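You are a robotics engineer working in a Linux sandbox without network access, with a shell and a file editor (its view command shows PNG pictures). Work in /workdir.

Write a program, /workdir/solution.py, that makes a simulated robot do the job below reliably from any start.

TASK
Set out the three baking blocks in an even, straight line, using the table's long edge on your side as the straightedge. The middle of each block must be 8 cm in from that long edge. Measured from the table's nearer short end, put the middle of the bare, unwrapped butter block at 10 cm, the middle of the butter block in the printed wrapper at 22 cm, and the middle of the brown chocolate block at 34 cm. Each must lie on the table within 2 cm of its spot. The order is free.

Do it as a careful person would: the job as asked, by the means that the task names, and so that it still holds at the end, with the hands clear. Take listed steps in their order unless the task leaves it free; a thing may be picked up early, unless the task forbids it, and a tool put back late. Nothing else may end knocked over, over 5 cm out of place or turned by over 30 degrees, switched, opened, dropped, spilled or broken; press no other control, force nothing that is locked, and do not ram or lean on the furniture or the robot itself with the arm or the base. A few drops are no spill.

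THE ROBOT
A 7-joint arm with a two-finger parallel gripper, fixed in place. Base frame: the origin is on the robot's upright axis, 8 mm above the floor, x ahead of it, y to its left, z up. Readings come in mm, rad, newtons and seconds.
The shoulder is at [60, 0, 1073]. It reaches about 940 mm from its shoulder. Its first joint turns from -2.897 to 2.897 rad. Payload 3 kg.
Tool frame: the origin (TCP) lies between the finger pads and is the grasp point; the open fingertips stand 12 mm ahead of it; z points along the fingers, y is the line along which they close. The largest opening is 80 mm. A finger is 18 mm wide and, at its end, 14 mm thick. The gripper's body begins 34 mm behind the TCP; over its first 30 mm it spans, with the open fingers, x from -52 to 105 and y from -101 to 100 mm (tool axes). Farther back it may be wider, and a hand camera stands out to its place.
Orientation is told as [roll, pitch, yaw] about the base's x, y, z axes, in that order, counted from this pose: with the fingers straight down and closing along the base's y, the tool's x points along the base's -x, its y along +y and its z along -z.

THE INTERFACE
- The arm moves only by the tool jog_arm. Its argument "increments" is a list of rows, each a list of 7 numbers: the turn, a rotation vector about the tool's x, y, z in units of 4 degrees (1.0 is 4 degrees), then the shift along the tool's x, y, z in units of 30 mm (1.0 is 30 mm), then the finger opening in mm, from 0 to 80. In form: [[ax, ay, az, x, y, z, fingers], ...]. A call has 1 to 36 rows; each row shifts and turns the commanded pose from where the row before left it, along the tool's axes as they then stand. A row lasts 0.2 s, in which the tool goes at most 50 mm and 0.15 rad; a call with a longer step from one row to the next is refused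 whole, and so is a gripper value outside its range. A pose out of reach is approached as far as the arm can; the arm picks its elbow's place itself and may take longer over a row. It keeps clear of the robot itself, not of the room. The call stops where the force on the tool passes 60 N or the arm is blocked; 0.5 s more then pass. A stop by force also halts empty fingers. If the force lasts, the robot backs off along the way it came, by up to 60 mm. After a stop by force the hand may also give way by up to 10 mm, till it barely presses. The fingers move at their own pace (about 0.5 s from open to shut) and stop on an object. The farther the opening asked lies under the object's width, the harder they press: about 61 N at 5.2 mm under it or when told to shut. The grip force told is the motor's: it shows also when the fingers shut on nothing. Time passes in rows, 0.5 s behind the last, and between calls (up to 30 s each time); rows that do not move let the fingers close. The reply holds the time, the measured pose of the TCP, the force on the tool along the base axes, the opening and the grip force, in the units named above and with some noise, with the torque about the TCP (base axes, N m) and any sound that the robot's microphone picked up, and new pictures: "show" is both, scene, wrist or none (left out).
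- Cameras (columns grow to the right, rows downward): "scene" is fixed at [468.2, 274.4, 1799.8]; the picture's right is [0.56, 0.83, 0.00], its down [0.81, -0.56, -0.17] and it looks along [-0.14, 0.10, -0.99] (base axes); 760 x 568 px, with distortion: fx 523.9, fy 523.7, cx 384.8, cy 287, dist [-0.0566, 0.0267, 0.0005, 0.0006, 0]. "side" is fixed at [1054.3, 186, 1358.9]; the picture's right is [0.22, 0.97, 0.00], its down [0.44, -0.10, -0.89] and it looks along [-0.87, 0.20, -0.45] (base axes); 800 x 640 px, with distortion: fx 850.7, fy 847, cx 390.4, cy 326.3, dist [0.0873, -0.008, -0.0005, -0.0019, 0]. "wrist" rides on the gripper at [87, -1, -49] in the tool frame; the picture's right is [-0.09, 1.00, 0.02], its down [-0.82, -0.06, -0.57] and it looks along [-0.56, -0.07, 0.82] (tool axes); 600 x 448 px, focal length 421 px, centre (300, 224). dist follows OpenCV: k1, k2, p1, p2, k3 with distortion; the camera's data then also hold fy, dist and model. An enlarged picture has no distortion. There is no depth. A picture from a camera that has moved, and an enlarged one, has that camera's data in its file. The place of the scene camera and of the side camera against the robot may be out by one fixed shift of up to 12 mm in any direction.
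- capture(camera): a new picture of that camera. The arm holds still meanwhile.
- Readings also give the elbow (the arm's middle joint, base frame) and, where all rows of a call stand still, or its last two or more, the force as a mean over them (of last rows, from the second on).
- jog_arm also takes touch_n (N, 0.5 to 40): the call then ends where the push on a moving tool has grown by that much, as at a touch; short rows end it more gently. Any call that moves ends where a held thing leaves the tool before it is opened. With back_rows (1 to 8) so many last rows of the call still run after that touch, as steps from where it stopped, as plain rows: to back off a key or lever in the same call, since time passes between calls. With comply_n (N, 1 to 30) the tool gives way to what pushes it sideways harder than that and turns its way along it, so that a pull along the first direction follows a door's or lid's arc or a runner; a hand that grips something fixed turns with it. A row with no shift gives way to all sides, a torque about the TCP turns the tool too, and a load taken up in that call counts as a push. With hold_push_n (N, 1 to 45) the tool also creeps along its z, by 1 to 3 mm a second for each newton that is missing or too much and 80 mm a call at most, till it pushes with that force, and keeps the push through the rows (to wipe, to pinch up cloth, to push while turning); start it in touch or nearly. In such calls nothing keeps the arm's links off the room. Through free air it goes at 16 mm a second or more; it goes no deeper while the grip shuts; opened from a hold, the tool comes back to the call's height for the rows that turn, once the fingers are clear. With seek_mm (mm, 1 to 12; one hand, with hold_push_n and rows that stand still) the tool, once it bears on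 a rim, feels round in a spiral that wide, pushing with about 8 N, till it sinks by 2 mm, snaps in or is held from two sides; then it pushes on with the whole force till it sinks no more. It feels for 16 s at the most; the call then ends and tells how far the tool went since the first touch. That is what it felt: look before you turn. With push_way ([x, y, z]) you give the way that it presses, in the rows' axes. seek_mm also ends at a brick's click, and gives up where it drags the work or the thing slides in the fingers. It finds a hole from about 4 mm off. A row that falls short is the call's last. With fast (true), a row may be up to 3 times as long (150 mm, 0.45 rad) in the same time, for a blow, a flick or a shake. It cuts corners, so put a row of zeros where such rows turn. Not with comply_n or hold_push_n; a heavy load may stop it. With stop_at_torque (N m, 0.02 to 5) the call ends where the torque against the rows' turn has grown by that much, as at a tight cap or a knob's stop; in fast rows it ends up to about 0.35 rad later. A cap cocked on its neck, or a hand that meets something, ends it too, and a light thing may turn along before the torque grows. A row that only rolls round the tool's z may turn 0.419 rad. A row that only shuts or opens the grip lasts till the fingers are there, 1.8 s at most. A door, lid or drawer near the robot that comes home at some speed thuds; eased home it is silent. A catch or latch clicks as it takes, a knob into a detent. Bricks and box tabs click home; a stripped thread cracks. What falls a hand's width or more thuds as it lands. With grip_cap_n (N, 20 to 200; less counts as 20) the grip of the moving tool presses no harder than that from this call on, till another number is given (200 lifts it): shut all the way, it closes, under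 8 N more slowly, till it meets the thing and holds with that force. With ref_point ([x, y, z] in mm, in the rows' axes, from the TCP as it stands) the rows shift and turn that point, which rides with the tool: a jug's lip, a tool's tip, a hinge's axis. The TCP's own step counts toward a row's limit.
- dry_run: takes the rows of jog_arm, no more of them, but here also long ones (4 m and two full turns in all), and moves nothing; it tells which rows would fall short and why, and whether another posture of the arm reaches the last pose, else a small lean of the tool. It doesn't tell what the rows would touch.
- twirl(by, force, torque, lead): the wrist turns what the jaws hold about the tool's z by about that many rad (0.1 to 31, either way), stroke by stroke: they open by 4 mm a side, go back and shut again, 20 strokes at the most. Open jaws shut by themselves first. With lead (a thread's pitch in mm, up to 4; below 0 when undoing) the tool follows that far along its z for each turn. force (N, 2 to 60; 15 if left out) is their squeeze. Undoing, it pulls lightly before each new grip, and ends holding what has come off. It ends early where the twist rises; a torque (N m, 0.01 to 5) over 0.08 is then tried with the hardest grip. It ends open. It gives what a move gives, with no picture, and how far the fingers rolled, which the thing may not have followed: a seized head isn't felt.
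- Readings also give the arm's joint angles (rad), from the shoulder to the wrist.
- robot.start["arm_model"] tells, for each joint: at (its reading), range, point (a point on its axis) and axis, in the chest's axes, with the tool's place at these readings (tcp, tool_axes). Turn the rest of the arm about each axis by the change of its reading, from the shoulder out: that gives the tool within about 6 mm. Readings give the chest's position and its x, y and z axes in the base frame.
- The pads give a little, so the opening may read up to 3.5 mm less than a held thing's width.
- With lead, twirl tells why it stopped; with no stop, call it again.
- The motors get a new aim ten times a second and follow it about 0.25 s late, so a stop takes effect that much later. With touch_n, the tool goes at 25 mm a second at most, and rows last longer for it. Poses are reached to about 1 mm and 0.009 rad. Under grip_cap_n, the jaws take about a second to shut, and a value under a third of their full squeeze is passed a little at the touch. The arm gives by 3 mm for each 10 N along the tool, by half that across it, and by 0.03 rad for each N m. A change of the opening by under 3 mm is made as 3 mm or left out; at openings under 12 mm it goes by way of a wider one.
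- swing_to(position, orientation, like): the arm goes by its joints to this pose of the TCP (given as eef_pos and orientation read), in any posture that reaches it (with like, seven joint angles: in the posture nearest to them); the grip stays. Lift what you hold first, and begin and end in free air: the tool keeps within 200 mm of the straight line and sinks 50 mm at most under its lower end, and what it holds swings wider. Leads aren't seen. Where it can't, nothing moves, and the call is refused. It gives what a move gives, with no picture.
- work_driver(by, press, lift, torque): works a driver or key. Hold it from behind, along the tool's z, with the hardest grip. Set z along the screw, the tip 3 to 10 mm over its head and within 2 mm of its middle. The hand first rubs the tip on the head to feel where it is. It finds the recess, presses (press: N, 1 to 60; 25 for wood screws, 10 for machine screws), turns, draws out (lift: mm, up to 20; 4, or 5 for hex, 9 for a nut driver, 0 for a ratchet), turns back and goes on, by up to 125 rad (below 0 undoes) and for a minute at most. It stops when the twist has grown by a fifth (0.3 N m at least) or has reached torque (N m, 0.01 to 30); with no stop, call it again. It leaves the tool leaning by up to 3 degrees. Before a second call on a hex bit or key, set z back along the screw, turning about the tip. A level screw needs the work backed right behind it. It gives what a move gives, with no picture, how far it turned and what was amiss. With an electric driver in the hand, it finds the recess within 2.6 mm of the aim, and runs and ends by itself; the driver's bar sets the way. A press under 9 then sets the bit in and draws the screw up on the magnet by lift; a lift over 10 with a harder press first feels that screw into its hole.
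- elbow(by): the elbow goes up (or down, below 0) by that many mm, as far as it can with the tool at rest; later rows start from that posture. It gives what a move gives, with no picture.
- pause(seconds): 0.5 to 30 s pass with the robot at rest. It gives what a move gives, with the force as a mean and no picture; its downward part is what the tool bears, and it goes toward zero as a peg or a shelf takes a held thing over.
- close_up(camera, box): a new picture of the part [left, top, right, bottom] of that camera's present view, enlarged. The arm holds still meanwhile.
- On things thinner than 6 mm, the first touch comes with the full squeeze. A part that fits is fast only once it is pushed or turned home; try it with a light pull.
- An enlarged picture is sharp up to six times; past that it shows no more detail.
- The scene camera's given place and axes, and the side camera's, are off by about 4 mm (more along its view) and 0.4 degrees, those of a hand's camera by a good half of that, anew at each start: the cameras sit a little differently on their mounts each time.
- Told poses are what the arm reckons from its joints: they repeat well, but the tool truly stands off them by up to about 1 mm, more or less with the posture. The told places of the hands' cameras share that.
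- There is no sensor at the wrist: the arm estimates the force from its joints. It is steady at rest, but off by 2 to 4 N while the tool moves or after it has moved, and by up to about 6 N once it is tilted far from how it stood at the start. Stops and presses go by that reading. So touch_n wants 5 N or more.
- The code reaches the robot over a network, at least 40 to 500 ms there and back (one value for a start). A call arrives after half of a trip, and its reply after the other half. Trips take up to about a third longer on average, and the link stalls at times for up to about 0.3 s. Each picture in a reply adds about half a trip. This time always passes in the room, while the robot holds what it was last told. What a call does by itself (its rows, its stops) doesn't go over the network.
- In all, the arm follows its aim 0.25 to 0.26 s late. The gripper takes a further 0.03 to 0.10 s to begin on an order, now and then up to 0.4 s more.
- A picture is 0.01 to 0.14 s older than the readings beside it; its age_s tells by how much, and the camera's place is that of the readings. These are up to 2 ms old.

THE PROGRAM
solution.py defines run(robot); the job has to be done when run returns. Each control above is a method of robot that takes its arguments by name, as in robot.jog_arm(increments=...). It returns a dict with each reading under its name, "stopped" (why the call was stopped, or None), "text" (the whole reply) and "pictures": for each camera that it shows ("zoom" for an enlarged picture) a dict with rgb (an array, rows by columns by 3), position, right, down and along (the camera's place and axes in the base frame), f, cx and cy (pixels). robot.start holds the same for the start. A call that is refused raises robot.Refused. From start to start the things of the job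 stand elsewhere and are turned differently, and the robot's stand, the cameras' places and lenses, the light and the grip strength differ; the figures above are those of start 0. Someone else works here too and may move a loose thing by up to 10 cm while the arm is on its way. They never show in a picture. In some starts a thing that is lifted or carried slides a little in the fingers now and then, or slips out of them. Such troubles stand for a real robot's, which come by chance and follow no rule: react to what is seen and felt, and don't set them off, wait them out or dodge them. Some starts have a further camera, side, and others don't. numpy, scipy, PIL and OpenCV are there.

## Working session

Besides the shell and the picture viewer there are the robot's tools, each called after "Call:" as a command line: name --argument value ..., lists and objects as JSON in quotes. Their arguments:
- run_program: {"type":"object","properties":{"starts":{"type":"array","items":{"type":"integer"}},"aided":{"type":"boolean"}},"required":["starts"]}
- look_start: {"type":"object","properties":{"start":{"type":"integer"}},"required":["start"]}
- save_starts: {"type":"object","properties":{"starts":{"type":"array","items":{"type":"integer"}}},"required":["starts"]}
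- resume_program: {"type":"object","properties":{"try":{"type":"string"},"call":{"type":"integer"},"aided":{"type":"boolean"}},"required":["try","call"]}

Start 0 reads:
time: 0.0
eef_pos: [158.0, 346.3, 1120.6]
orientation: [-0.002, 0.0, 0.0]
ft_force: [0.0, 0.0, 0.0]
ft_torque: [0.0, 0.0, 0.0]
opening: 80.1
finger_force: 0.1
joint angles: [1.279, -0.623, 0.014, 2.534, 0.009, 1.232, 1.288]
elbow: [25.1, -111.9, 1378.2]
chest position: [0.1, -0.0, 1073.2]
chest axes: [[1.0, 0.0, 0.0], [0.0, 1.0, 0.0], [0.0, 0.0, 1.0]]
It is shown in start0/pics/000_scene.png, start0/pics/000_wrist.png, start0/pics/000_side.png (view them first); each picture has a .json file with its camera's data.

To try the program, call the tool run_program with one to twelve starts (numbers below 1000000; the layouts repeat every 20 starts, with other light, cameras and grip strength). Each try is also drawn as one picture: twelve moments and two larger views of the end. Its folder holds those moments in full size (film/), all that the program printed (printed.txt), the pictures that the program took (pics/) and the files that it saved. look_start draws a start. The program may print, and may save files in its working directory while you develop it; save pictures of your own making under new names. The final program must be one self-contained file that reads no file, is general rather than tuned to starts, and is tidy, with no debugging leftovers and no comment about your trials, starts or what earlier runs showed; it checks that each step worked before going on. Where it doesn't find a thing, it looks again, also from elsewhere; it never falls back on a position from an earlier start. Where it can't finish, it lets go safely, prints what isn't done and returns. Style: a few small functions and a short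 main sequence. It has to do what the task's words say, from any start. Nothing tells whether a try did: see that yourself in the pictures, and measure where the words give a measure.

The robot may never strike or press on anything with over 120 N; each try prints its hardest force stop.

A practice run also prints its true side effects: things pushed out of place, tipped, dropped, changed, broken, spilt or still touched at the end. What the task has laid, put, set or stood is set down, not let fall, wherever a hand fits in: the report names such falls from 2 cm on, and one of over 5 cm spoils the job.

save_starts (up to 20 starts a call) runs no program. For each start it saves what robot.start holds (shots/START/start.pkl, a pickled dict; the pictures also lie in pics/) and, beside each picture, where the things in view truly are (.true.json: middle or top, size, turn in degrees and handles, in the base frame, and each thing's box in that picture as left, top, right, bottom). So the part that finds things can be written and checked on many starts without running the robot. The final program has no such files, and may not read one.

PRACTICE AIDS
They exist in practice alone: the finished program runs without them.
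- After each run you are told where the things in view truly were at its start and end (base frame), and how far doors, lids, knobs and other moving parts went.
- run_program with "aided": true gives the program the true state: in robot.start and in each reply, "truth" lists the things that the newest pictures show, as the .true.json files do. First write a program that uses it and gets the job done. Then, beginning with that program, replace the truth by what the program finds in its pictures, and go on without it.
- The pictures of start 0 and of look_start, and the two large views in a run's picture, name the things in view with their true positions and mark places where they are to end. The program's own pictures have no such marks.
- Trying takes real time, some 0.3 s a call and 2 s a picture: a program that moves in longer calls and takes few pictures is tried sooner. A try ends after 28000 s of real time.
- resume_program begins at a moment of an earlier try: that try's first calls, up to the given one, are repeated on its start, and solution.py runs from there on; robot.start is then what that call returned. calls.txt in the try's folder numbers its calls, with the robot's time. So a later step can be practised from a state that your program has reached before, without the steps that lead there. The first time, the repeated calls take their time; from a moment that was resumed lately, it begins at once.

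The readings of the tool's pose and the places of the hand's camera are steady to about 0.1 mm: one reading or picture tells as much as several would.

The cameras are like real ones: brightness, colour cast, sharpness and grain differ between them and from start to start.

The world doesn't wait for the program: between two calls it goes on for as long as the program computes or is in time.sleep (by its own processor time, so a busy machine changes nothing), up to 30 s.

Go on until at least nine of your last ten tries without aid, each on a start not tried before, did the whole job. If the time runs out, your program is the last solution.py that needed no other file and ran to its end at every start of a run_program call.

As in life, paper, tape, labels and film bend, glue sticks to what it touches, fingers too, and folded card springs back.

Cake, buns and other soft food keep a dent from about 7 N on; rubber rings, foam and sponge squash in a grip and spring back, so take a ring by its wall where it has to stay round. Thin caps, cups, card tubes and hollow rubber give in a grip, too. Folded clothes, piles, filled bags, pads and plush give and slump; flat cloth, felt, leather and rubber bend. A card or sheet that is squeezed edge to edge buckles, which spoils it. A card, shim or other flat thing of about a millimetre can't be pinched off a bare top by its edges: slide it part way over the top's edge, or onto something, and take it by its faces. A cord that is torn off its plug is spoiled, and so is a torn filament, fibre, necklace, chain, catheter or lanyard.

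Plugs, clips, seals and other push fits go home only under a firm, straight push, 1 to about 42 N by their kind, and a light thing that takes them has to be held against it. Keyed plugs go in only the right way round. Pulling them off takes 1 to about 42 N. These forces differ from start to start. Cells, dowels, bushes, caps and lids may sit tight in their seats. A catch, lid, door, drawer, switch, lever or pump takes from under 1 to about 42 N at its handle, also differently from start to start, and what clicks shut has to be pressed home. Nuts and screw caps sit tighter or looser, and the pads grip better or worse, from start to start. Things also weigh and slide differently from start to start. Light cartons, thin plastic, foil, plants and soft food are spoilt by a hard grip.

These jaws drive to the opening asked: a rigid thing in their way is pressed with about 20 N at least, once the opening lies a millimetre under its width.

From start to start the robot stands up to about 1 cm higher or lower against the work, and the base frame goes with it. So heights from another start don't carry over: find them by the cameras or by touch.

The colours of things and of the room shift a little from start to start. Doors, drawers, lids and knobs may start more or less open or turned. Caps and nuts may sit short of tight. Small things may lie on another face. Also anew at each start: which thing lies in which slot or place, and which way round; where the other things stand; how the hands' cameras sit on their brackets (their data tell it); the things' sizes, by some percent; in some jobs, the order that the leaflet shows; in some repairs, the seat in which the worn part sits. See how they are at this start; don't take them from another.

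```bash
cd /workdir; ls -laR . | head -50; cat start0/pics/*.json
```

```text
.:
total 16
drwxr-xr-x  4 agent agent 4096 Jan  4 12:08 .
drwxr-xr-x 22 root  root  4096 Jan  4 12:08 ..
drwxr-xr-x  2 agent agent 4096 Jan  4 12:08 pics
drwxr-xr-x  3 agent agent 4096 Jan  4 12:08 start0

./pics:
total 8
drwxr-xr-x 2 agent agent 4096 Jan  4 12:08 .
drwxr-xr-x 4 agent agent 4096 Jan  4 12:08 ..

./start0:
total 12
drwxr-xr-x 3 agent agent 4096 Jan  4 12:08 .
drwxr-xr-x 4 agent agent 4096 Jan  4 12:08 ..
drwxr-xr-x 2 agent agent 4096 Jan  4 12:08 pics

./start0/pics:
total 1912
drwxr-xr-x 2 agent agent   4096 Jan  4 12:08 .
drwxr-xr-x 3 agent agent   4096 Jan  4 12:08 ..
-rw-r--r-- 1 agent agent    272 Jan  1  1970 000_scene.json
-rw-r--r-- 1 agent agent 655817 Jan  1  1970 000_scene.png
-rw-r--r-- 1 agent agent    271 Jan  1  1970 000_side.json
-rw-r--r-- 1 agent agent 866331 Jan  1  1970 000_side.png
-rw-r--r-- 1 agent agent    197 Jan  1  1970 000_wrist.json
-rw-r--r-- 1 agent agent 406020 Jan  1  1970 000_wrist.png
{"position": [468.2, 274.4, 1799.8], "right": [0.5643, 0.8255, 0.0], "down": [0.8134, -0.556, -0.1709], "along": [-0.1411, 0.0965, -0.9853], "f": 523.9, "cx": 384.8, "cy": 287.0, "fy": 523.7, "dist": [-0.0566, 0.0267, 0.0005, 0.0006, 0], "model": "radial", "age_s": 0.071}{"position": [1054.3, 186.0, 1358.9], "right": [0.2235, 0.9747, 0.0], "down": [0.4356, -0.0999, -0.8946], "along": [-0.8719, 0.2, -0.4469], "f": 850.7, "cx": 390.4, "cy": 326.3, "fy": 847.0, "dist": [0.0873, -0.008, -0.0005, -0.0019, 0], "model": "radial", "age_s": 0.08}{"position": [70.8, 345.7, 1169.1], "right": [0.0882, 0.9959, -0.0218], "down": [0.8216, -0.0604, 0.5669], "along": [0.5633, -0.0678, -0.8235], "f": 421.1, "cx": 300.0, "cy": 224.0, "age_s": 0.067}
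```

View /workdir/start0/pics/000_scene.png

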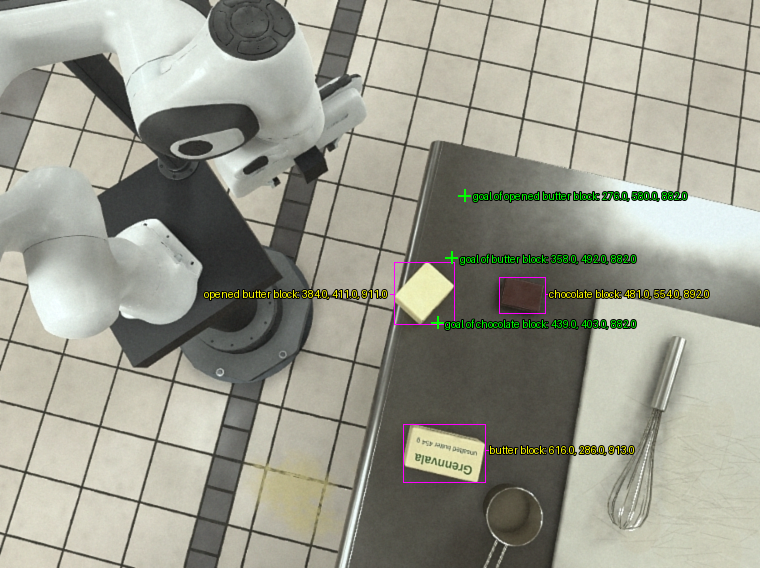

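View /workdir/start0/pics/000_wrist.png

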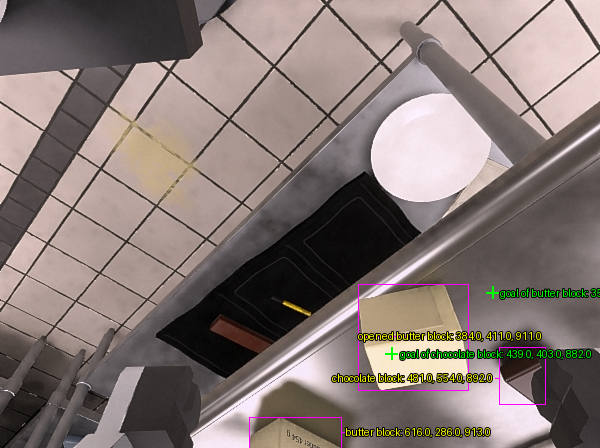

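View /workdir/start0/pics/000_side.png

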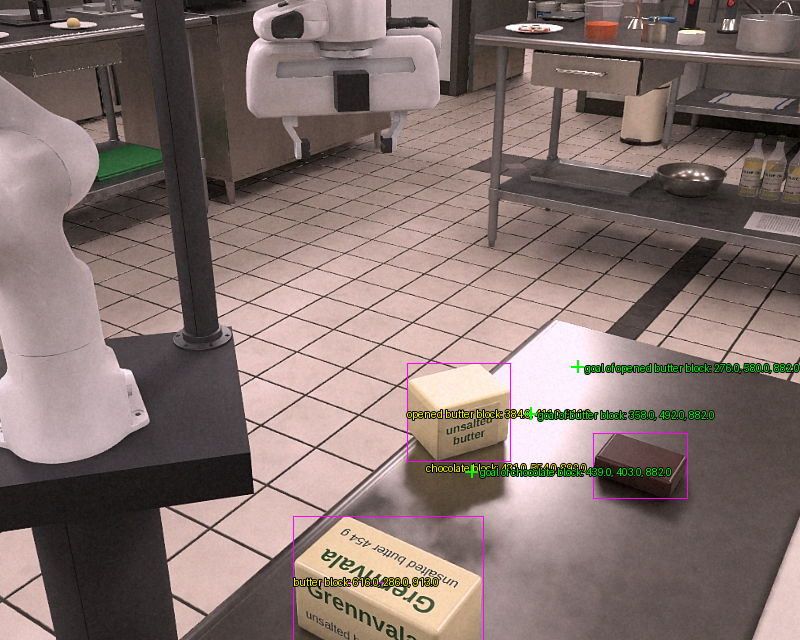

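Call:
save_starts --starts '[0,1,2,3,4,5,6,7,8,9,10,11,12,13,14,15,16,17,18,19]'

```text
shots/0: start.pkl, pics/000_scene.true.json, pics/000_wrist.true.json, pics/000_side.true.json
shots/1: start.pkl, pics/000_scene.true.json, pics/000_wrist.true.json, pics/000_side.true.json
shots/2: start.pkl, pics/000_scene.true.json, pics/000_wrist.true.json, pics/000_side.true.json
shots/3: start.pkl, pics/000_scene.true.json, pics/000_wrist.true.json, pics/000_side.true.json
shots/4: start.pkl, pics/000_scene.true.json, pics/000_wrist.true.json, pics/000_side.true.json
shots/5: start.pkl, pics/000_scene.true.json, pics/000_wrist.true.json, pics/000_side.true.json
shots/6: start.pkl, pics/000_scene.true.json, pics/000_wrist.true.json, pics/000_side.true.json
shots/7: start.pkl, pics/000_scene.true.json, pics/000_wrist.true.json, pics/000_side.true.json
shots/8: start.pkl, pics/000_scene.true.json, pics/000_wrist.true.json, pics/000_side.true.json
shots/9: start.pkl, pics/000_scene.true.json, pics/000_wrist.true.json, pics/000_side.true.json
shots/10: start.pkl, pics/000_scene.true.json, pics/000_wrist.true.json, pics/000_side.true.json
shots/11: start.pkl, pics/000_scene.true.json, pics/000_wrist.true.json, pics/000_side.true.json
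shots/12: start.pkl, pics/000_scene.true.json, pics/000_wrist.true.json, pics/000_side.true.json
shots/13: start.pkl, pics/000_scene.true.json, pics/000_wrist.true.json, pics/000_side.true.json
shots/14: start.pkl, pics/000_scene.true.json, pics/000_wrist.true.json, pics/000_side.true.json
shots/15: start.pkl, pics/000_scene.true.json, pics/000_wrist.true.json, pics/000_side.true.json
shots/16: start.pkl, pics/000_scene.true.json, pics/000_wrist.true.json, pics/000_side.true.json
shots/17: start.pkl, pics/000_scene.true.json, pics/000_wrist.true.json, pics/000_side.true.json
shots/18: start.pkl, pics/000_scene.true.json, pics/000_wrist.true.json, pics/000_side.true.json
shots/19: start.pkl, pics/000_scene.true.json, pics/000_wrist.true.json, pics/000_side.true.json
```

```bash
cd /workdir; ls -R shots | head -30; cat shots/0/pics/*.true.json; nproc; python3 -c "import cv2,scipy,numpy,sys;print(cv2.__version__,scipy.__version__,numpy.__version__,sys.version)"; pip list 2>/dev/null
```

```text
shots:
0
1
10
11
12
13
14
15
16
17
18
19
2
3
4
5
6
7
8
9

shots/0:
pics
start.pkl

shots/0/pics:
000_scene.json
000_scene.png
000_scene.true.json
{"time_s": 0.0, "things": [{"name": "opened butter block", "centre": [384.0, 411.0, 911.0], "size": [80.0, 62.0, 58.0], "yaw": 103.0, "tilt": 0, "foot_top_z": [882.0, 940.0], "box": [394, 262, 454, 324]}, {"name": "butter block", "centre": [616.0, 286.0, 913.0], "size": [118.0, 62.0, 62.0], "yaw": -137.0, "tilt": 0, "foot_top_z": [882.0, 944.0], "box": [403, 424, 485, 482]}, {"name": "chocolate block", "centre": [481.0, 554.0, 892.0], "size": [70.0, 50.0, 20.0], "yaw": -137.0, "tilt": 0, "foot_top_z": [882.0, 902.0], "box": [499, 277, 545, 313]}]}{"time_s": 0.0, "things": [{"name": "opened butter block", "centre": [384.0, 411.0, 911.0], "size":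 [80.0, 62.0, 58.0], "yaw": 103.0, "tilt": 0, "foot_top_z": [882.0, 940.0], "box": [407, 363, 510, 461]}, {"name": "butter block", "centre": [616.0, 286.0, 913.0], "size": [118.0, 62.0, 62.0], "yaw": -137.0, "tilt": 0, "foot_top_z": [882.0, 944.0], "box": [293, 516, 483, 653]}, {"name": "chocolate block", "centre": [481.0, 554.0, 892.0], "size": [70.0, 50.0, 20.0], "yaw": -137.0, "tilt": 0, "foot_top_z": [882.0, 902.0], "box": [593, 433, 687, 498]}]}{"time_s": 0.0, "things": [{"name": "opened butter block", "centre": [384.0, 411.0, 911.0], "size": [80.0, 62.0, 58.0], "yaw": 103.0, "tilt": 0, "foot_top_z": [882.0, 940.0], "box": [358, 284, 468, 390]}, {"name": "butter block", "centre": [616.0, 286.0, 913.0], "size": [118.0, 62.0, 62.0], "yaw": -137.0, "tilt": 0, "foot_top_z": [882.0, 944.0], "box": [249, 417, 341, 448]}, {"name": "chocolate block", "centre": [481.0, 554.0, 892.0], "size": [70.0, 50.0, 20.0], "yaw": -137.0, "tilt": 0, "foot_top_z": [882.0, 902.0], "box": [499, 347, 545, 404]}]}2
4.12.0 1.16.1 2.3.5 3.13.15 (main, Aug  5 2026, 12:25:43) [GCC 15.3.0]
```

```bash
cd /workdir; mkdir -p dev; cat > dev/ov.py <<'E'
import pickle,json,numpy as np,cv2
np.set_printoptions(precision=3,suppress=True,linewidth=200)
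S=[pickle.load(open(f'shots/{i}/start.pkl','rb')) for i in range(20)]
s=S[0]
for k,v in s.items():
    if k!='pictures': print(k,v)
for c,p in s['pictures'].items(): print(c,{k:(v if k!='rgb' else v.shape) for k,v in p.items()})
for i,s in enumerate(S):
    print(i,s['eef_pos'],s['orientation'],list(s['pictures']),s['pictures']['scene']['position'],s['pictures']['scene']['along'],s['pictures']['scene']['f'],s['pictures']['scene']['rgb'].shape,s['chest position'] if 'chest position' in s else '')
    for t in json.load(open(f'shots/{i}/pics/000_scene.true.json'))['things']: print('    ',t)
for cam in ['scene','wrist','side']:
  for k in range(0,20,4):
    ims=[cv2.resize(S[i]['pictures'][cam]['rgb'],(760,568)) for i in range(k,k+4)]
    for j,im in enumerate(ims): cv2.putText(im,str(k+j),(10,30),0,1,(255,0,0),2)
    cv2.imwrite(f'dev/m_{cam}_{k}.png',np.vstack([np.hstack(ims[:2]),np.hstack(ims[2:])])[...,::-1])
E
python3 dev/ov.py
```

```text
stopped None
text time: 0.0
eef_pos: [158.0, 346.3, 1120.6]
orientation: [-0.002, 0.0, 0.0]
ft_force: [0.0, 0.0, 0.0]
ft_torque: [0.0, 0.0, 0.0]
opening: 80.1
finger_force: 0.1
joint angles: [1.279, -0.623, 0.014, 2.534, 0.009, 1.232, 1.288]
elbow: [25.1, -111.9, 1378.2]
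chest position: [0.1, -0.0, 1073.2]
chest axes: [[1.0, 0.0, 0.0], [0.0, 1.0, 0.0], [0.0, 0.0, 1.0]]
time 0.0
eef_pos [158.0, 346.3, 1120.6]
orientation [-0.002, 0.0, 0.0]
ft_force [0.0, 0.0, 0.0]
ft_torque [0.0, 0.0, 0.0]
opening 80.1
finger_force 0.1
joint angles [1.279, -0.623, 0.014, 2.534, 0.009, 1.232, 1.288]
elbow [25.1, -111.9, 1378.2]
chest position [0.1, -0.0, 1073.2]
chest axes [[1.0, 0.0, 0.0], [0.0, 1.0, 0.0], [0.0, 0.0, 1.0]]
arm_model {'at': [1.27845, -0.62326, 0.01361, 2.53335, 0.00873, 1.23255, 1.28735], 'range': [[-2.86234, 2.86234], [-1.72788, 1.72788], [-2.86234, 2.86234], [0.10472, 3.03687], [-2.86234, 2.86234], [-0.57596, 3.12414], [-3.64774, 2.07694]], 'point': [[60.0, 0.0, 0.0], [60.0, 0.0, 0.0], [6.8, -176.6, 256.6], [25.1, -112.2, 304.7], [133.6, 262.0, 254.7], [133.6, 262.0, 254.7], [158.2, 346.3, 147.6]], 'axis': [[0.0, 0.0, 1.0], [-0.9576, 0.2882, 0.0], [-0.1682, -0.559, 0.8119], [-0.9607, 0.2776, -0.0079], [0.2643, 0.9052, -0.3328], [-0.9599, 0.2804, 0.0004], [-0.0007, -0.0009, -1.0]], 'slides': [False, False, False, False, False, False, False], 'tcp': [158.1, 346.2, 47.6], 'tool_axes': [[-1.0, 0.0008, 0.0007], [0.0008, 1.0, -0.0009], [-0.0007, -0.0009, -1.0]]}
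scene {'position': array([ 468.2,  274.4, 1799.8]), 'right': array([0.564, 0.826, 0.   ]), 'down': array([ 0.813, -0.556, -0.171]), 'along': array([-0.141,  0.097, -0.985]), 'f': 523.9, 'cx': 384.8, 'cy': 287.0, 'fy': 523.7, 'dist': array([-0.057,  0.027,  0.001,  0.001,  0.   ]), 'model': 'radial', 'age_s': 0.071, 'rgb': (568, 760, 3)}
wrist {'position': array([  70.8,  345.7, 1169.1]), 'right': array([ 0.088,  0.996, -0.022]), 'down': array([ 0.822, -0.06 ,  0.567]), 'along': array([ 0.563, -0.068, -0.824]), 'f': 421.1, 'cx': 300.0, 'cy': 224.0, 'age_s': 0.067, 'rgb': (448, 600, 3)}
side {'position': array([1054.3,  186. , 1358.9]), 'right': array([0.224, 0.975, 0.   ]), 'down': array([ 0.436, -0.1  , -0.895]), 'along': array([-0.872,  0.2  , -0.447]), 'f': 850.7, 'cx': 390.4, 'cy': 326.3, 'fy': 847.0, 'dist': array([ 0.087, -0.008, -0.001, -0.002,  0.   ]), 'model': 'radial', 'age_s': 0.08, 'rgb': (640, 800, 3)}
0 [158.0, 346.3, 1120.6] [-0.002, 0.0, 0.0] ['scene', 'wrist', 'side'] [ 468.2  274.4 1799.8] [-0.141  0.097 -0.985] 523.9 (568, 760, 3) [0.1, -0.0, 1073.2]
     {'name': 'opened butter block', 'centre': [384.0, 411.0, 911.0], 'size': [80.0, 62.0, 58.0], 'yaw': 103.0, 'tilt': 0, 'foot_top_z': [882.0, 940.0], 'box': [394, 262, 454, 324]}
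     {'name': 'butter block', 'centre': [616.0, 286.0, 913.0], 'size': [118.0, 62.0, 62.0], 'yaw': -137.0, 'tilt': 0, 'foot_top_z': [882.0, 944.0], 'box': [403, 424, 485, 482]}
     {'name': 'chocolate block', 'centre': [481.0, 554.0, 892.0], 'size': [70.0, 50.0, 20.0], 'yaw': -137.0, 'tilt': 0, 'foot_top_z': [882.0, 902.0], 'box': [499, 277, 545, 313]}
1 [233.6, 392.3, 1194.3] [0.002, -0.002, 0.0] ['scene', 'wrist', 'side'] [ 195.3  554.8 1852.3] [ 0.194 -0.211 -0.958] 620.9 (568, 760, 3) [0.3, 0.2, 1072.9]
     {'name': 'opened butter block', 'centre': [558.0, 470.0, 924.0], 'size': [80.0, 62.0, 58.0], 'yaw': -150.0, 'tilt': 0, 'foot_top_z': [895.0, 953.0], 'box': [199, 238, 264, 295]}
     {'name': 'butter block', 'centre': [593.0, 338.0, 926.0], 'size': [118.0, 62.0, 62.0], 'yaw': -132.0, 'tilt': 0, 'foot_top_z': [895.0, 957.0], 'box': [237, 169, 314, 223]}
     {'name': 'chocolate block', 'centre': [339.0, 695.0, 905.0], 'size': [70.0, 50.0, 20.0], 'yaw': -132.0, 'tilt': 0, 'foot_top_z': [895.0, 915.0], 'box': [203, 455, 253, 495]}
2 [355.3, 178.5, 1201.0] [0.002, 0.0, 0.0] ['scene', 'wrist', 'side'] [ 439.9  643.9 1871.6] [-0.034 -0.332 -0.943] 471.0 (568, 760, 3) [-0.1, -0.1, 1073.0]
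     {'name': 'opened butter block', 'centre': [684.0, 333.0, 919.0], 'size': [80.0, 62.0, 58.0], 'yaw': -156.0, 'tilt': 0, 'foot_top_z': [890.0, 948.0], 'box': [219, 278, 271, 327]}
     {'name': 'butter block', 'centre': [681.0, 169.0, 921.0], 'size': [118.0, 62.0, 62.0], 'yaw': -137.0, 'tilt': 0, 'foot_top_z': [890.0, 952.0], 'box': [214, 201, 276, 263]}
     {'name': 'chocolate block', 'centre': [578.0, 660.0, 900.0], 'size': [70.0, 50.0, 20.0], 'yaw': -137.0, 'tilt': 0, 'foot_top_z': [890.0, 910.0], 'box': [284, 438, 327, 484]}
3 [400.6, 273.9, 1220.7] [0.0, 0.0, -0.002] ['scene', 'wrist', 'side'] [ 285.4  500.9 1855.3] [ 0.099 -0.169 -0.981] 670.1 (568, 760, 3) [-0.0, -0.1, 1073.1]
     {'name': 'opened butter block', 'centre': [514.0, 368.0, 918.0], 'size': [80.0, 62.0, 58.0], 'yaw': 103.0, 'tilt': 0, 'foot_top_z': [889.0, 947.0], 'box': [283, 214, 345, 285]}
     {'name': 'butter block', 'centre': [609.0, 327.0, 920.0], 'size': [118.0, 62.0, 62.0], 'yaw': -129.0, 'tilt': 0, 'foot_top_z': [889.0, 951.0], 'box': [225, 155, 320, 232]}
     {'name': 'chocolate block', 'centre': [529.0, 600.0, 899.0], 'size': [70.0, 50.0, 20.0], 'yaw': -129.0, 'tilt': 0, 'foot_top_z': [889.0, 909.0], 'box': [193, 361, 252, 410]}
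4 [40.1, 388.4, 1188.8] [0.0, 0.0, 0.0] ['scene', 'wrist', 'side'] [ 526.9  351.1 1869.4] [-0.22   0.018 -0.975] 555.7 (568, 760, 3) [-0.1, 0.0, 1073.1]
     {'name': 'opened butter block', 'centre': [489.0, 368.0, 915.0], 'size': [80.0, 62.0, 58.0], 'yaw': 109.0, 'tilt': 0, 'foot_top_z': [886.0, 944.0], 'box': [344, 353, 403, 407]}
     {'name': 'butter block', 'centre': [623.0, 285.0, 917.0], 'size': [118.0, 62.0, 62.0], 'yaw': -128.0, 'tilt': 0, 'foot_top_z': [886.0, 948.0], 'box': [287, 429, 368, 503]}
     {'name': 'chocolate block', 'centre': [415.0, 680.0, 896.0], 'size': [70.0, 50.0, 20.0], 'yaw': -128.0, 'tilt': 0, 'foot_top_z': [886.0, 906.0], 'box': [521, 302, 569, 346]}
5 [144.8, 538.6, 1168.5] [0.002, 0.0, 0.0] ['scene', 'wrist', 'side'] [ 426.6  341.  1900.7] [-0.14   0.017 -0.99 ] 636.4 (568, 760, 3) [-0.0, 0.1, 1073.0]
     {'name': 'opened butter block', 'centre': [562.0, 416.0, 914.0], 'size': [80.0, 62.0, 58.0], 'yaw': -113.0, 'tilt': 0, 'foot_top_z': [885.0, 943.0], 'box': [392, 423, 456, 481]}
     {'name': 'butter block', 'centre': [522.0, 246.0, 916.0], 'size': [118.0, 62.0, 62.0], 'yaw': -132.0, 'tilt': 0, 'foot_top_z': [885.0, 947.0], 'box': [264, 398, 352, 479]}
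     {'name': 'chocolate block', 'centre': [320.0, 724.0, 895.0], 'size': [70.0, 50.0, 20.0], 'yaw': -132.0, 'tilt': 0, 'foot_top_z': [885.0, 905.0], 'box': [566, 250, 618, 298]}
6 [299.8, 401.4, 1126.6] [0.001, -0.002, 0.002] ['scene', 'wrist', 'side'] [ 605.6  660.6 1829.2] [-0.203 -0.294 -0.934] 618.2 (568, 760, 3) [-0.0, -0.1, 1073.0]
     {'name': 'opened butter block', 'centre': [538.0, 443.0, 912.0], 'size': [80.0, 62.0, 58.0], 'yaw': -24.0, 'tilt': 0, 'foot_top_z': [883.0, 941.0], 'box': [280, 338, 340, 394]}
     {'name': 'front work table', 'top': [1050.0, 228.0, 883.0], 'size': [685.0, 1740.0], 'yaw': -131.0}
     {'name': 'butter block', 'centre': [627.0, 346.0, 914.0], 'size': [118.0, 62.0, 62.0], 'yaw': -131.0, 'tilt': 0, 'foot_top_z': [883.0, 945.0], 'box': [196, 303, 255, 390]}
     {'name': 'chocolate block', 'centre': [418.0, 714.0, 893.0], 'size': [70.0, 50.0, 20.0], 'yaw': -131.0, 'tilt': 0, 'foot_top_z': [883.0, 903.0], 'box': [461, 445, 497, 497]}
7 [246.6, 333.6, 1184.6] [0.0, 0.0, 0.002] ['scene', 'wrist', 'side'] [ 347.9  371.2 1822.5] [ 0.072 -0.124 -0.99 ] 563.8 (568, 760, 3) [0.1, 0.1, 1073.1]
     {'name': 'opened butter block', 'centre': [493.0, 272.0, 916.0], 'size': [80.0, 62.0, 58.0], 'yaw': 179.0, 'tilt': 0, 'foot_top_z': [887.0, 945.0], 'box': [294, 228, 358, 289]}
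     {'name': 'front work table', 'top': [1063.0, 85.0, 887.0], 'size': [685.0, 1740.0], 'yaw': -141.0}
     {'name': 'butter block', 'centre': [682.0, 249.0, 918.0], 'size': [118.0, 62.0, 62.0], 'yaw': -141.0, 'tilt': 0, 'foot_top_z': [887.0, 949.0], 'box': [195, 162, 277, 217]}
     {'name': 'chocolate block', 'centre': [594.0, 420.0, 897.0], 'size': [70.0, 50.0, 20.0], 'yaw': -141.0, 'tilt': 0, 'foot_top_z': [887.0, 907.0], 'box': [206, 289, 252, 325]}
8 [401.2, 315.7, 1209.4] [0.002, -0.002, 0.003] ['scene', 'wrist', 'side'] [ 316.3  672.1 1828.4] [ 0.069 -0.361 -0.93 ] 525.0 (568, 760, 3) [-0.2, 0.1, 1073.2]
     {'name': 'opened butter block', 'centre': [571.0, 315.0, 909.0], 'size': [80.0, 62.0, 58.0], 'yaw': 14.0, 'tilt': 0, 'foot_top_z': [880.0, 938.0], 'box': [282, 252, 329, 294]}
     {'name': 'front work table', 'top': [1049.0, 329.0, 881.0], 'size': [685.0, 1740.0], 'yaw': -128.0}
     {'name': 'butter block', 'centre': [722.0, 259.0, 911.0], 'size': [118.0, 62.0, 62.0], 'yaw': -128.0, 'tilt': 0, 'foot_top_z': [880.0, 942.0], 'box': [201, 200, 275, 268]}
     {'name': 'chocolate block', 'centre': [353.0, 657.0, 890.0], 'size': [70.0, 50.0, 20.0], 'yaw': -128.0, 'tilt': 0, 'foot_top_z': [880.0, 900.0], 'box': [359, 459, 407, 509]}
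9 [219.7, 418.5, 1131.6] [0.0, 0.0, 0.0] ['scene', 'wrist', 'side'] [ 473.3  125.4 1843.4] [-0.074  0.316 -0.946] 662.5 (568, 760, 3) [0.1, 0.0, 1073.0]
     {'name': 'opened butter block', 'centre': [607.0, 492.0, 919.0], 'size': [80.0, 62.0, 58.0], 'yaw': -83.0, 'tilt': 0, 'foot_top_z': [890.0, 948.0], 'box': [502, 253, 554, 319]}
     {'name': 'butter block', 'centre': [505.0, 293.0, 921.0], 'size': [118.0, 62.0, 62.0], 'yaw': -134.0, 'tilt': 0, 'foot_top_z': [890.0, 952.0], 'box': [385, 357, 481, 444]}
     {'name': 'chocolate block', 'centre': [451.0, 783.0, 900.0], 'size': [70.0, 50.0, 20.0], 'yaw': -134.0, 'tilt': 0, 'foot_top_z': [890.0, 910.0], 'box': [436, 87, 486, 131]}
10 [445.7, -234.1, 1193.4] [0.0, 0.0, 0.0] ['scene', 'wrist', 'side'] [ 772.8   98.6 1837.2] [-0.289 -0.184 -0.94 ] 552.3 (568, 760, 3) [0.2, -0.1, 1073.0]
     {'name': 'opened butter block', 'centre': [567.0, -268.0, 912.0], 'size': [80.0, 62.0, 58.0], 'yaw': 127.0, 'tilt': 0, 'foot_top_z': [883.0, 941.0], 'box': [249, 248, 299, 294]}
     {'name': 'butter block', 'centre': [592.0, -405.0, 914.0], 'size': [118.0, 62.0, 62.0], 'yaw': -180.0, 'tilt': 0, 'foot_top_z': [883.0, 945.0], 'box': [169, 204, 242, 282]}
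     {'name': 'chocolate block', 'centre': [763.0, 53.0, 893.0], 'size': [70.0, 50.0, 20.0], 'yaw': -180.0, 'tilt': 0, 'foot_top_z': [883.0, 903.0], 'box': [341, 442, 389, 496]}
     {'name': 'steel measuring cup', 'centre': [781.0, -365.0, 914.0], 'size': [182.0, 88.0, 61.0], 'yaw': -71.0, 'tilt': 0, 'foot_top_z': [883.0, 944.0], 'handles': [[797.0, -415.0, 938.0]], 'box': [102, 317, 210, 373]}
11 [101.1, 393.9, 1209.3] [-0.002, 0.0, 0.0] ['scene', 'wrist', 'side'] [ 515.4  123.7 1804.3] [-0.139  0.349 -0.927] 654.5 (568, 760, 3) [-0.1, -0.0, 1073.1]
     {'name': 'opened butter block', 'centre': [570.0, 275.0, 914.0], 'size': [80.0, 62.0, 58.0], 'yaw': 123.0, 'tilt': 0, 'foot_top_z': [885.0, 943.0], 'box': [431, 424, 494, 498]}
     {'name': 'butter block', 'centre': [681.0, 342.0, 916.0], 'size': [118.0, 62.0, 62.0], 'yaw': -130.0, 'tilt': 0, 'foot_top_z': [885.0, 947.0], 'box': [502, 400, 607, 486]}
     {'name': 'chocolate block', 'centre': [591.0, 591.0, 895.0], 'size': [70.0, 50.0, 20.0], 'yaw': -130.0, 'tilt': 0, 'foot_top_z': [885.0, 905.0], 'box': [512, 249, 566, 296]}
12 [403.8, 269.0, 1225.5] [0.0, -0.002, 0.002] ['scene', 'wrist', 'side'] [ 526.5  477.9 1898.1] [-0.115 -0.221 -0.969] 595.2 (568, 760, 3) [0.2, 0.0, 1073.1]
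     {'name': 'opened butter block', 'centre': [581.0, 206.0, 921.0], 'size': [80.0, 62.0, 58.0], 'yaw': -5.0, 'tilt': 0, 'foot_top_z': [892.0, 950.0], 'box': [252, 268, 313, 325]}
     {'name': 'front work table', 'top': [1049.0, 118.0, 892.0], 'size': [685.0, 1740.0], 'yaw': -136.0}
     {'name': 'butter block', 'centre': [699.0, 100.0, 923.0], 'size': [118.0, 62.0, 62.0], 'yaw': -136.0, 'tilt': 0, 'foot_top_z': [892.0, 954.0], 'box': [161, 234, 227, 315]}
     {'name': 'chocolate block', 'centre': [470.0, 577.0, 902.0], 'size': [70.0, 50.0, 20.0], 'yaw': -136.0, 'tilt': 0, 'foot_top_z': [892.0, 912.0], 'box': [425, 441, 467, 492]}
13 [148.2, 495.9, 1149.4] [0.0, 0.0, 0.0] ['scene', 'wrist', 'side'] [ 468.8  513.1 1838.9] [-0.148 -0.156 -0.977] 709.1 (568, 760, 3) [0.1, -0.1, 1072.9]
     {'name': 'opened butter block', 'centre': [454.0, 480.0, 912.0], 'size': [80.0, 62.0, 58.0], 'yaw': -27.0, 'tilt': 0, 'foot_top_z': [883.0, 941.0], 'box': [339, 366, 413, 432]}
     {'name': 'butter block', 'centre': [606.0, 339.0, 914.0], 'size': [118.0, 62.0, 62.0], 'yaw': -132.0, 'tilt': 0, 'foot_top_z': [883.0, 945.0], 'box': [185, 352, 244, 450]}
     {'name': 'chocolate block', 'centre': [361.0, 665.0, 893.0], 'size': [70.0, 50.0, 20.0], 'yaw': -132.0, 'tilt': 0, 'foot_top_z': [883.0, 903.0], 'box': [505, 425, 549, 482]}
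14 [524.8, -27.6, 1205.3] [0.0, -0.002, 0.0] ['scene', 'wrist', 'side'] [ 394.7  356.4 1856.3] [-0.059 -0.105 -0.993] 631.8 (568, 760, 3) [-0.1, 0.0, 1073.0]
     {'name': 'opened butter block', 'centre': [455.0, 296.0, 910.0], 'size': [80.0, 62.0, 58.0], 'yaw': 99.0, 'tilt': 0, 'foot_top_z': [881.0, 939.0], 'box': [302, 315, 369, 384]}
     {'name': 'front work table', 'top': [1038.0, 73.0, 881.0], 'size': [685.0, 1740.0], 'yaw': -139.0}
     {'name': 'butter block', 'centre': [567.0, 187.0, 912.0], 'size': [118.0, 62.0, 62.0], 'yaw': -139.0, 'tilt': 0, 'foot_top_z': [881.0, 943.0], 'box': [198, 277, 272, 366]}
     {'name': 'chocolate block', 'centre': [473.0, 501.0, 891.0], 'size': [70.0, 50.0, 20.0], 'yaw': -139.0, 'tilt': 0, 'foot_top_z': [881.0, 901.0], 'box': [371, 448, 418, 504]}
15 [42.5, 507.3, 1187.3] [0.0, 0.0, 0.0] ['scene', 'wrist', 'side'] [ 422.1  218.7 1897.4] [-0.058  0.117 -0.991] 525.4 (568, 760, 3) [0.0, -0.3, 1073.1]
     {'name': 'opened butter block', 'centre': [563.0, 326.0, 918.0], 'size': [80.0, 62.0, 58.0], 'yaw': -135.0, 'tilt': 0, 'foot_top_z': [889.0, 947.0], 'box': [427, 307, 483, 354]}
     {'name': 'butter block', 'centre': [635.0, 229.0, 920.0], 'size': [118.0, 62.0, 62.0], 'yaw': -138.0, 'tilt': 0, 'foot_top_z': [889.0, 951.0], 'box': [430, 371, 507, 424]}
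     {'name': 'chocolate block', 'centre': [493.0, 695.0, 899.0], 'size': [70.0, 50.0, 20.0], 'yaw': -138.0, 'tilt': 0, 'foot_top_z': [889.0, 909.0], 'box': [476, 133, 517, 166]}
16 [281.7, 465.8, 1209.6] [-0.001, 0.0, 0.002] ['scene', 'wrist', 'side'] [ 547.5  307.9 1814.4] [-0.196  0.059 -0.979] 655.3 (568, 760, 3) [0.1, -0.1, 1073.0]
     {'name': 'opened butter block', 'centre': [467.0, 340.0, 919.0], 'size': [80.0, 62.0, 58.0], 'yaw': -47.0, 'tilt': 0, 'foot_top_z': [890.0, 948.0], 'box': [346, 323, 416, 399]}
     {'name': 'butter block', 'centre': [634.0, 378.0, 921.0], 'size': [118.0, 62.0, 62.0], 'yaw': -131.0, 'tilt': 0, 'foot_top_z': [890.0, 952.0], 'box': [394, 434, 497, 517]}
     {'name': 'chocolate block', 'centre': [567.0, 557.0, 900.0], 'size': [70.0, 50.0, 20.0], 'yaw': -131.0, 'tilt': 0, 'foot_top_z': [890.0, 910.0], 'box': [520, 361, 580, 414]}
17 [413.7, 47.8, 1177.7] [0.0, -0.003, 0.0] ['scene', 'wrist', 'side'] [ 396.7  451.2 1858.9] [-0.012 -0.147 -0.989] 611.9 (568, 760, 3) [0.1, -0.0, 1073.0]
     {'name': 'opened butter block', 'centre': [584.0, 457.0, 922.0], 'size': [80.0, 62.0, 58.0], 'yaw': 17.0, 'tilt': 0, 'foot_top_z': [893.0, 951.0], 'box': [214, 345, 284, 404]}
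     {'name': 'front work table', 'top': [1067.0, 295.0, 893.0], 'size': [685.0, 1740.0], 'yaw': -130.0}
     {'name': 'butter block', 'centre': [663.0, 259.0, 924.0], 'size': [118.0, 62.0, 62.0], 'yaw': -130.0, 'tilt': 0, 'foot_top_z': [893.0, 955.0], 'box': [148, 205, 234, 293]}
     {'name': 'chocolate block', 'centre': [513.0, 564.0, 903.0], 'size': [70.0, 50.0, 20.0], 'yaw': -130.0, 'tilt': 0, 'foot_top_z': [893.0, 913.0], 'box': [275, 413, 328, 470]}
18 [95.4, 485.7, 1173.5] [-0.002, 0.0, 0.0] ['scene', 'wrist', 'side'] [ 341.   551.9 1907.1] [ 0.047 -0.135 -0.99 ] 494.6 (568, 760, 3) [-0.0, 0.1, 1072.9]
     {'name': 'opened butter block', 'centre': [579.0, 524.0, 918.0], 'size': [80.0, 62.0, 58.0], 'yaw': -36.0, 'tilt': 0, 'foot_top_z': [889.0, 947.0], 'box': [250, 268, 303, 320]}
     {'name': 'front work table', 'top': [1025.0, 335.0, 889.0], 'size': [685.0, 1740.0], 'yaw': -129.0}
     {'name': 'butter block', 'centre': [537.0, 306.0, 920.0], 'size': [118.0, 62.0, 62.0], 'yaw': -129.0, 'tilt': 0, 'foot_top_z': [889.0, 951.0], 'box': [300, 170, 367, 231]}
     {'name': 'chocolate block', 'centre': [294.0, 777.0, 899.0], 'size': [70.0, 50.0, 20.0], 'yaw': -129.0, 'tilt': 0, 'foot_top_z': [889.0, 909.0], 'box': [349, 444, 391, 486]}
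19 [419.6, 182.5, 1142.4] [0.0, 0.0, 0.0] ['scene', 'wrist', 'side'] [ 506.6  523.8 1891.8] [-0.107 -0.158 -0.982] 578.9 (568, 760, 3) [0.1, 0.1, 1073.1]
     {'name': 'opened butter block', 'centre': [485.0, 320.0, 912.0], 'size': [80.0, 62.0, 58.0], 'yaw': 72.0, 'tilt': 0, 'foot_top_z': [883.0, 941.0], 'box': [289, 252, 338, 311]}
     {'name': 'front work table', 'top': [1055.0, 269.0, 883.0], 'size': [685.0, 1740.0], 'yaw': -130.0}
     {'name': 'butter block', 'centre': [662.0, 224.0, 914.0], 'size': [118.0, 62.0, 62.0], 'yaw': -130.0, 'tilt': 0, 'foot_top_z': [883.0, 945.0], 'box': [170, 255, 224, 331]}
     {'name': 'chocolate block', 'centre': [474.0, 701.0, 893.0], 'size': [70.0, 50.0, 20.0], 'yaw': -130.0, 'tilt': 0, 'foot_top_z': [883.0, 903.0], 'box': [430, 443, 464, 489]}
```

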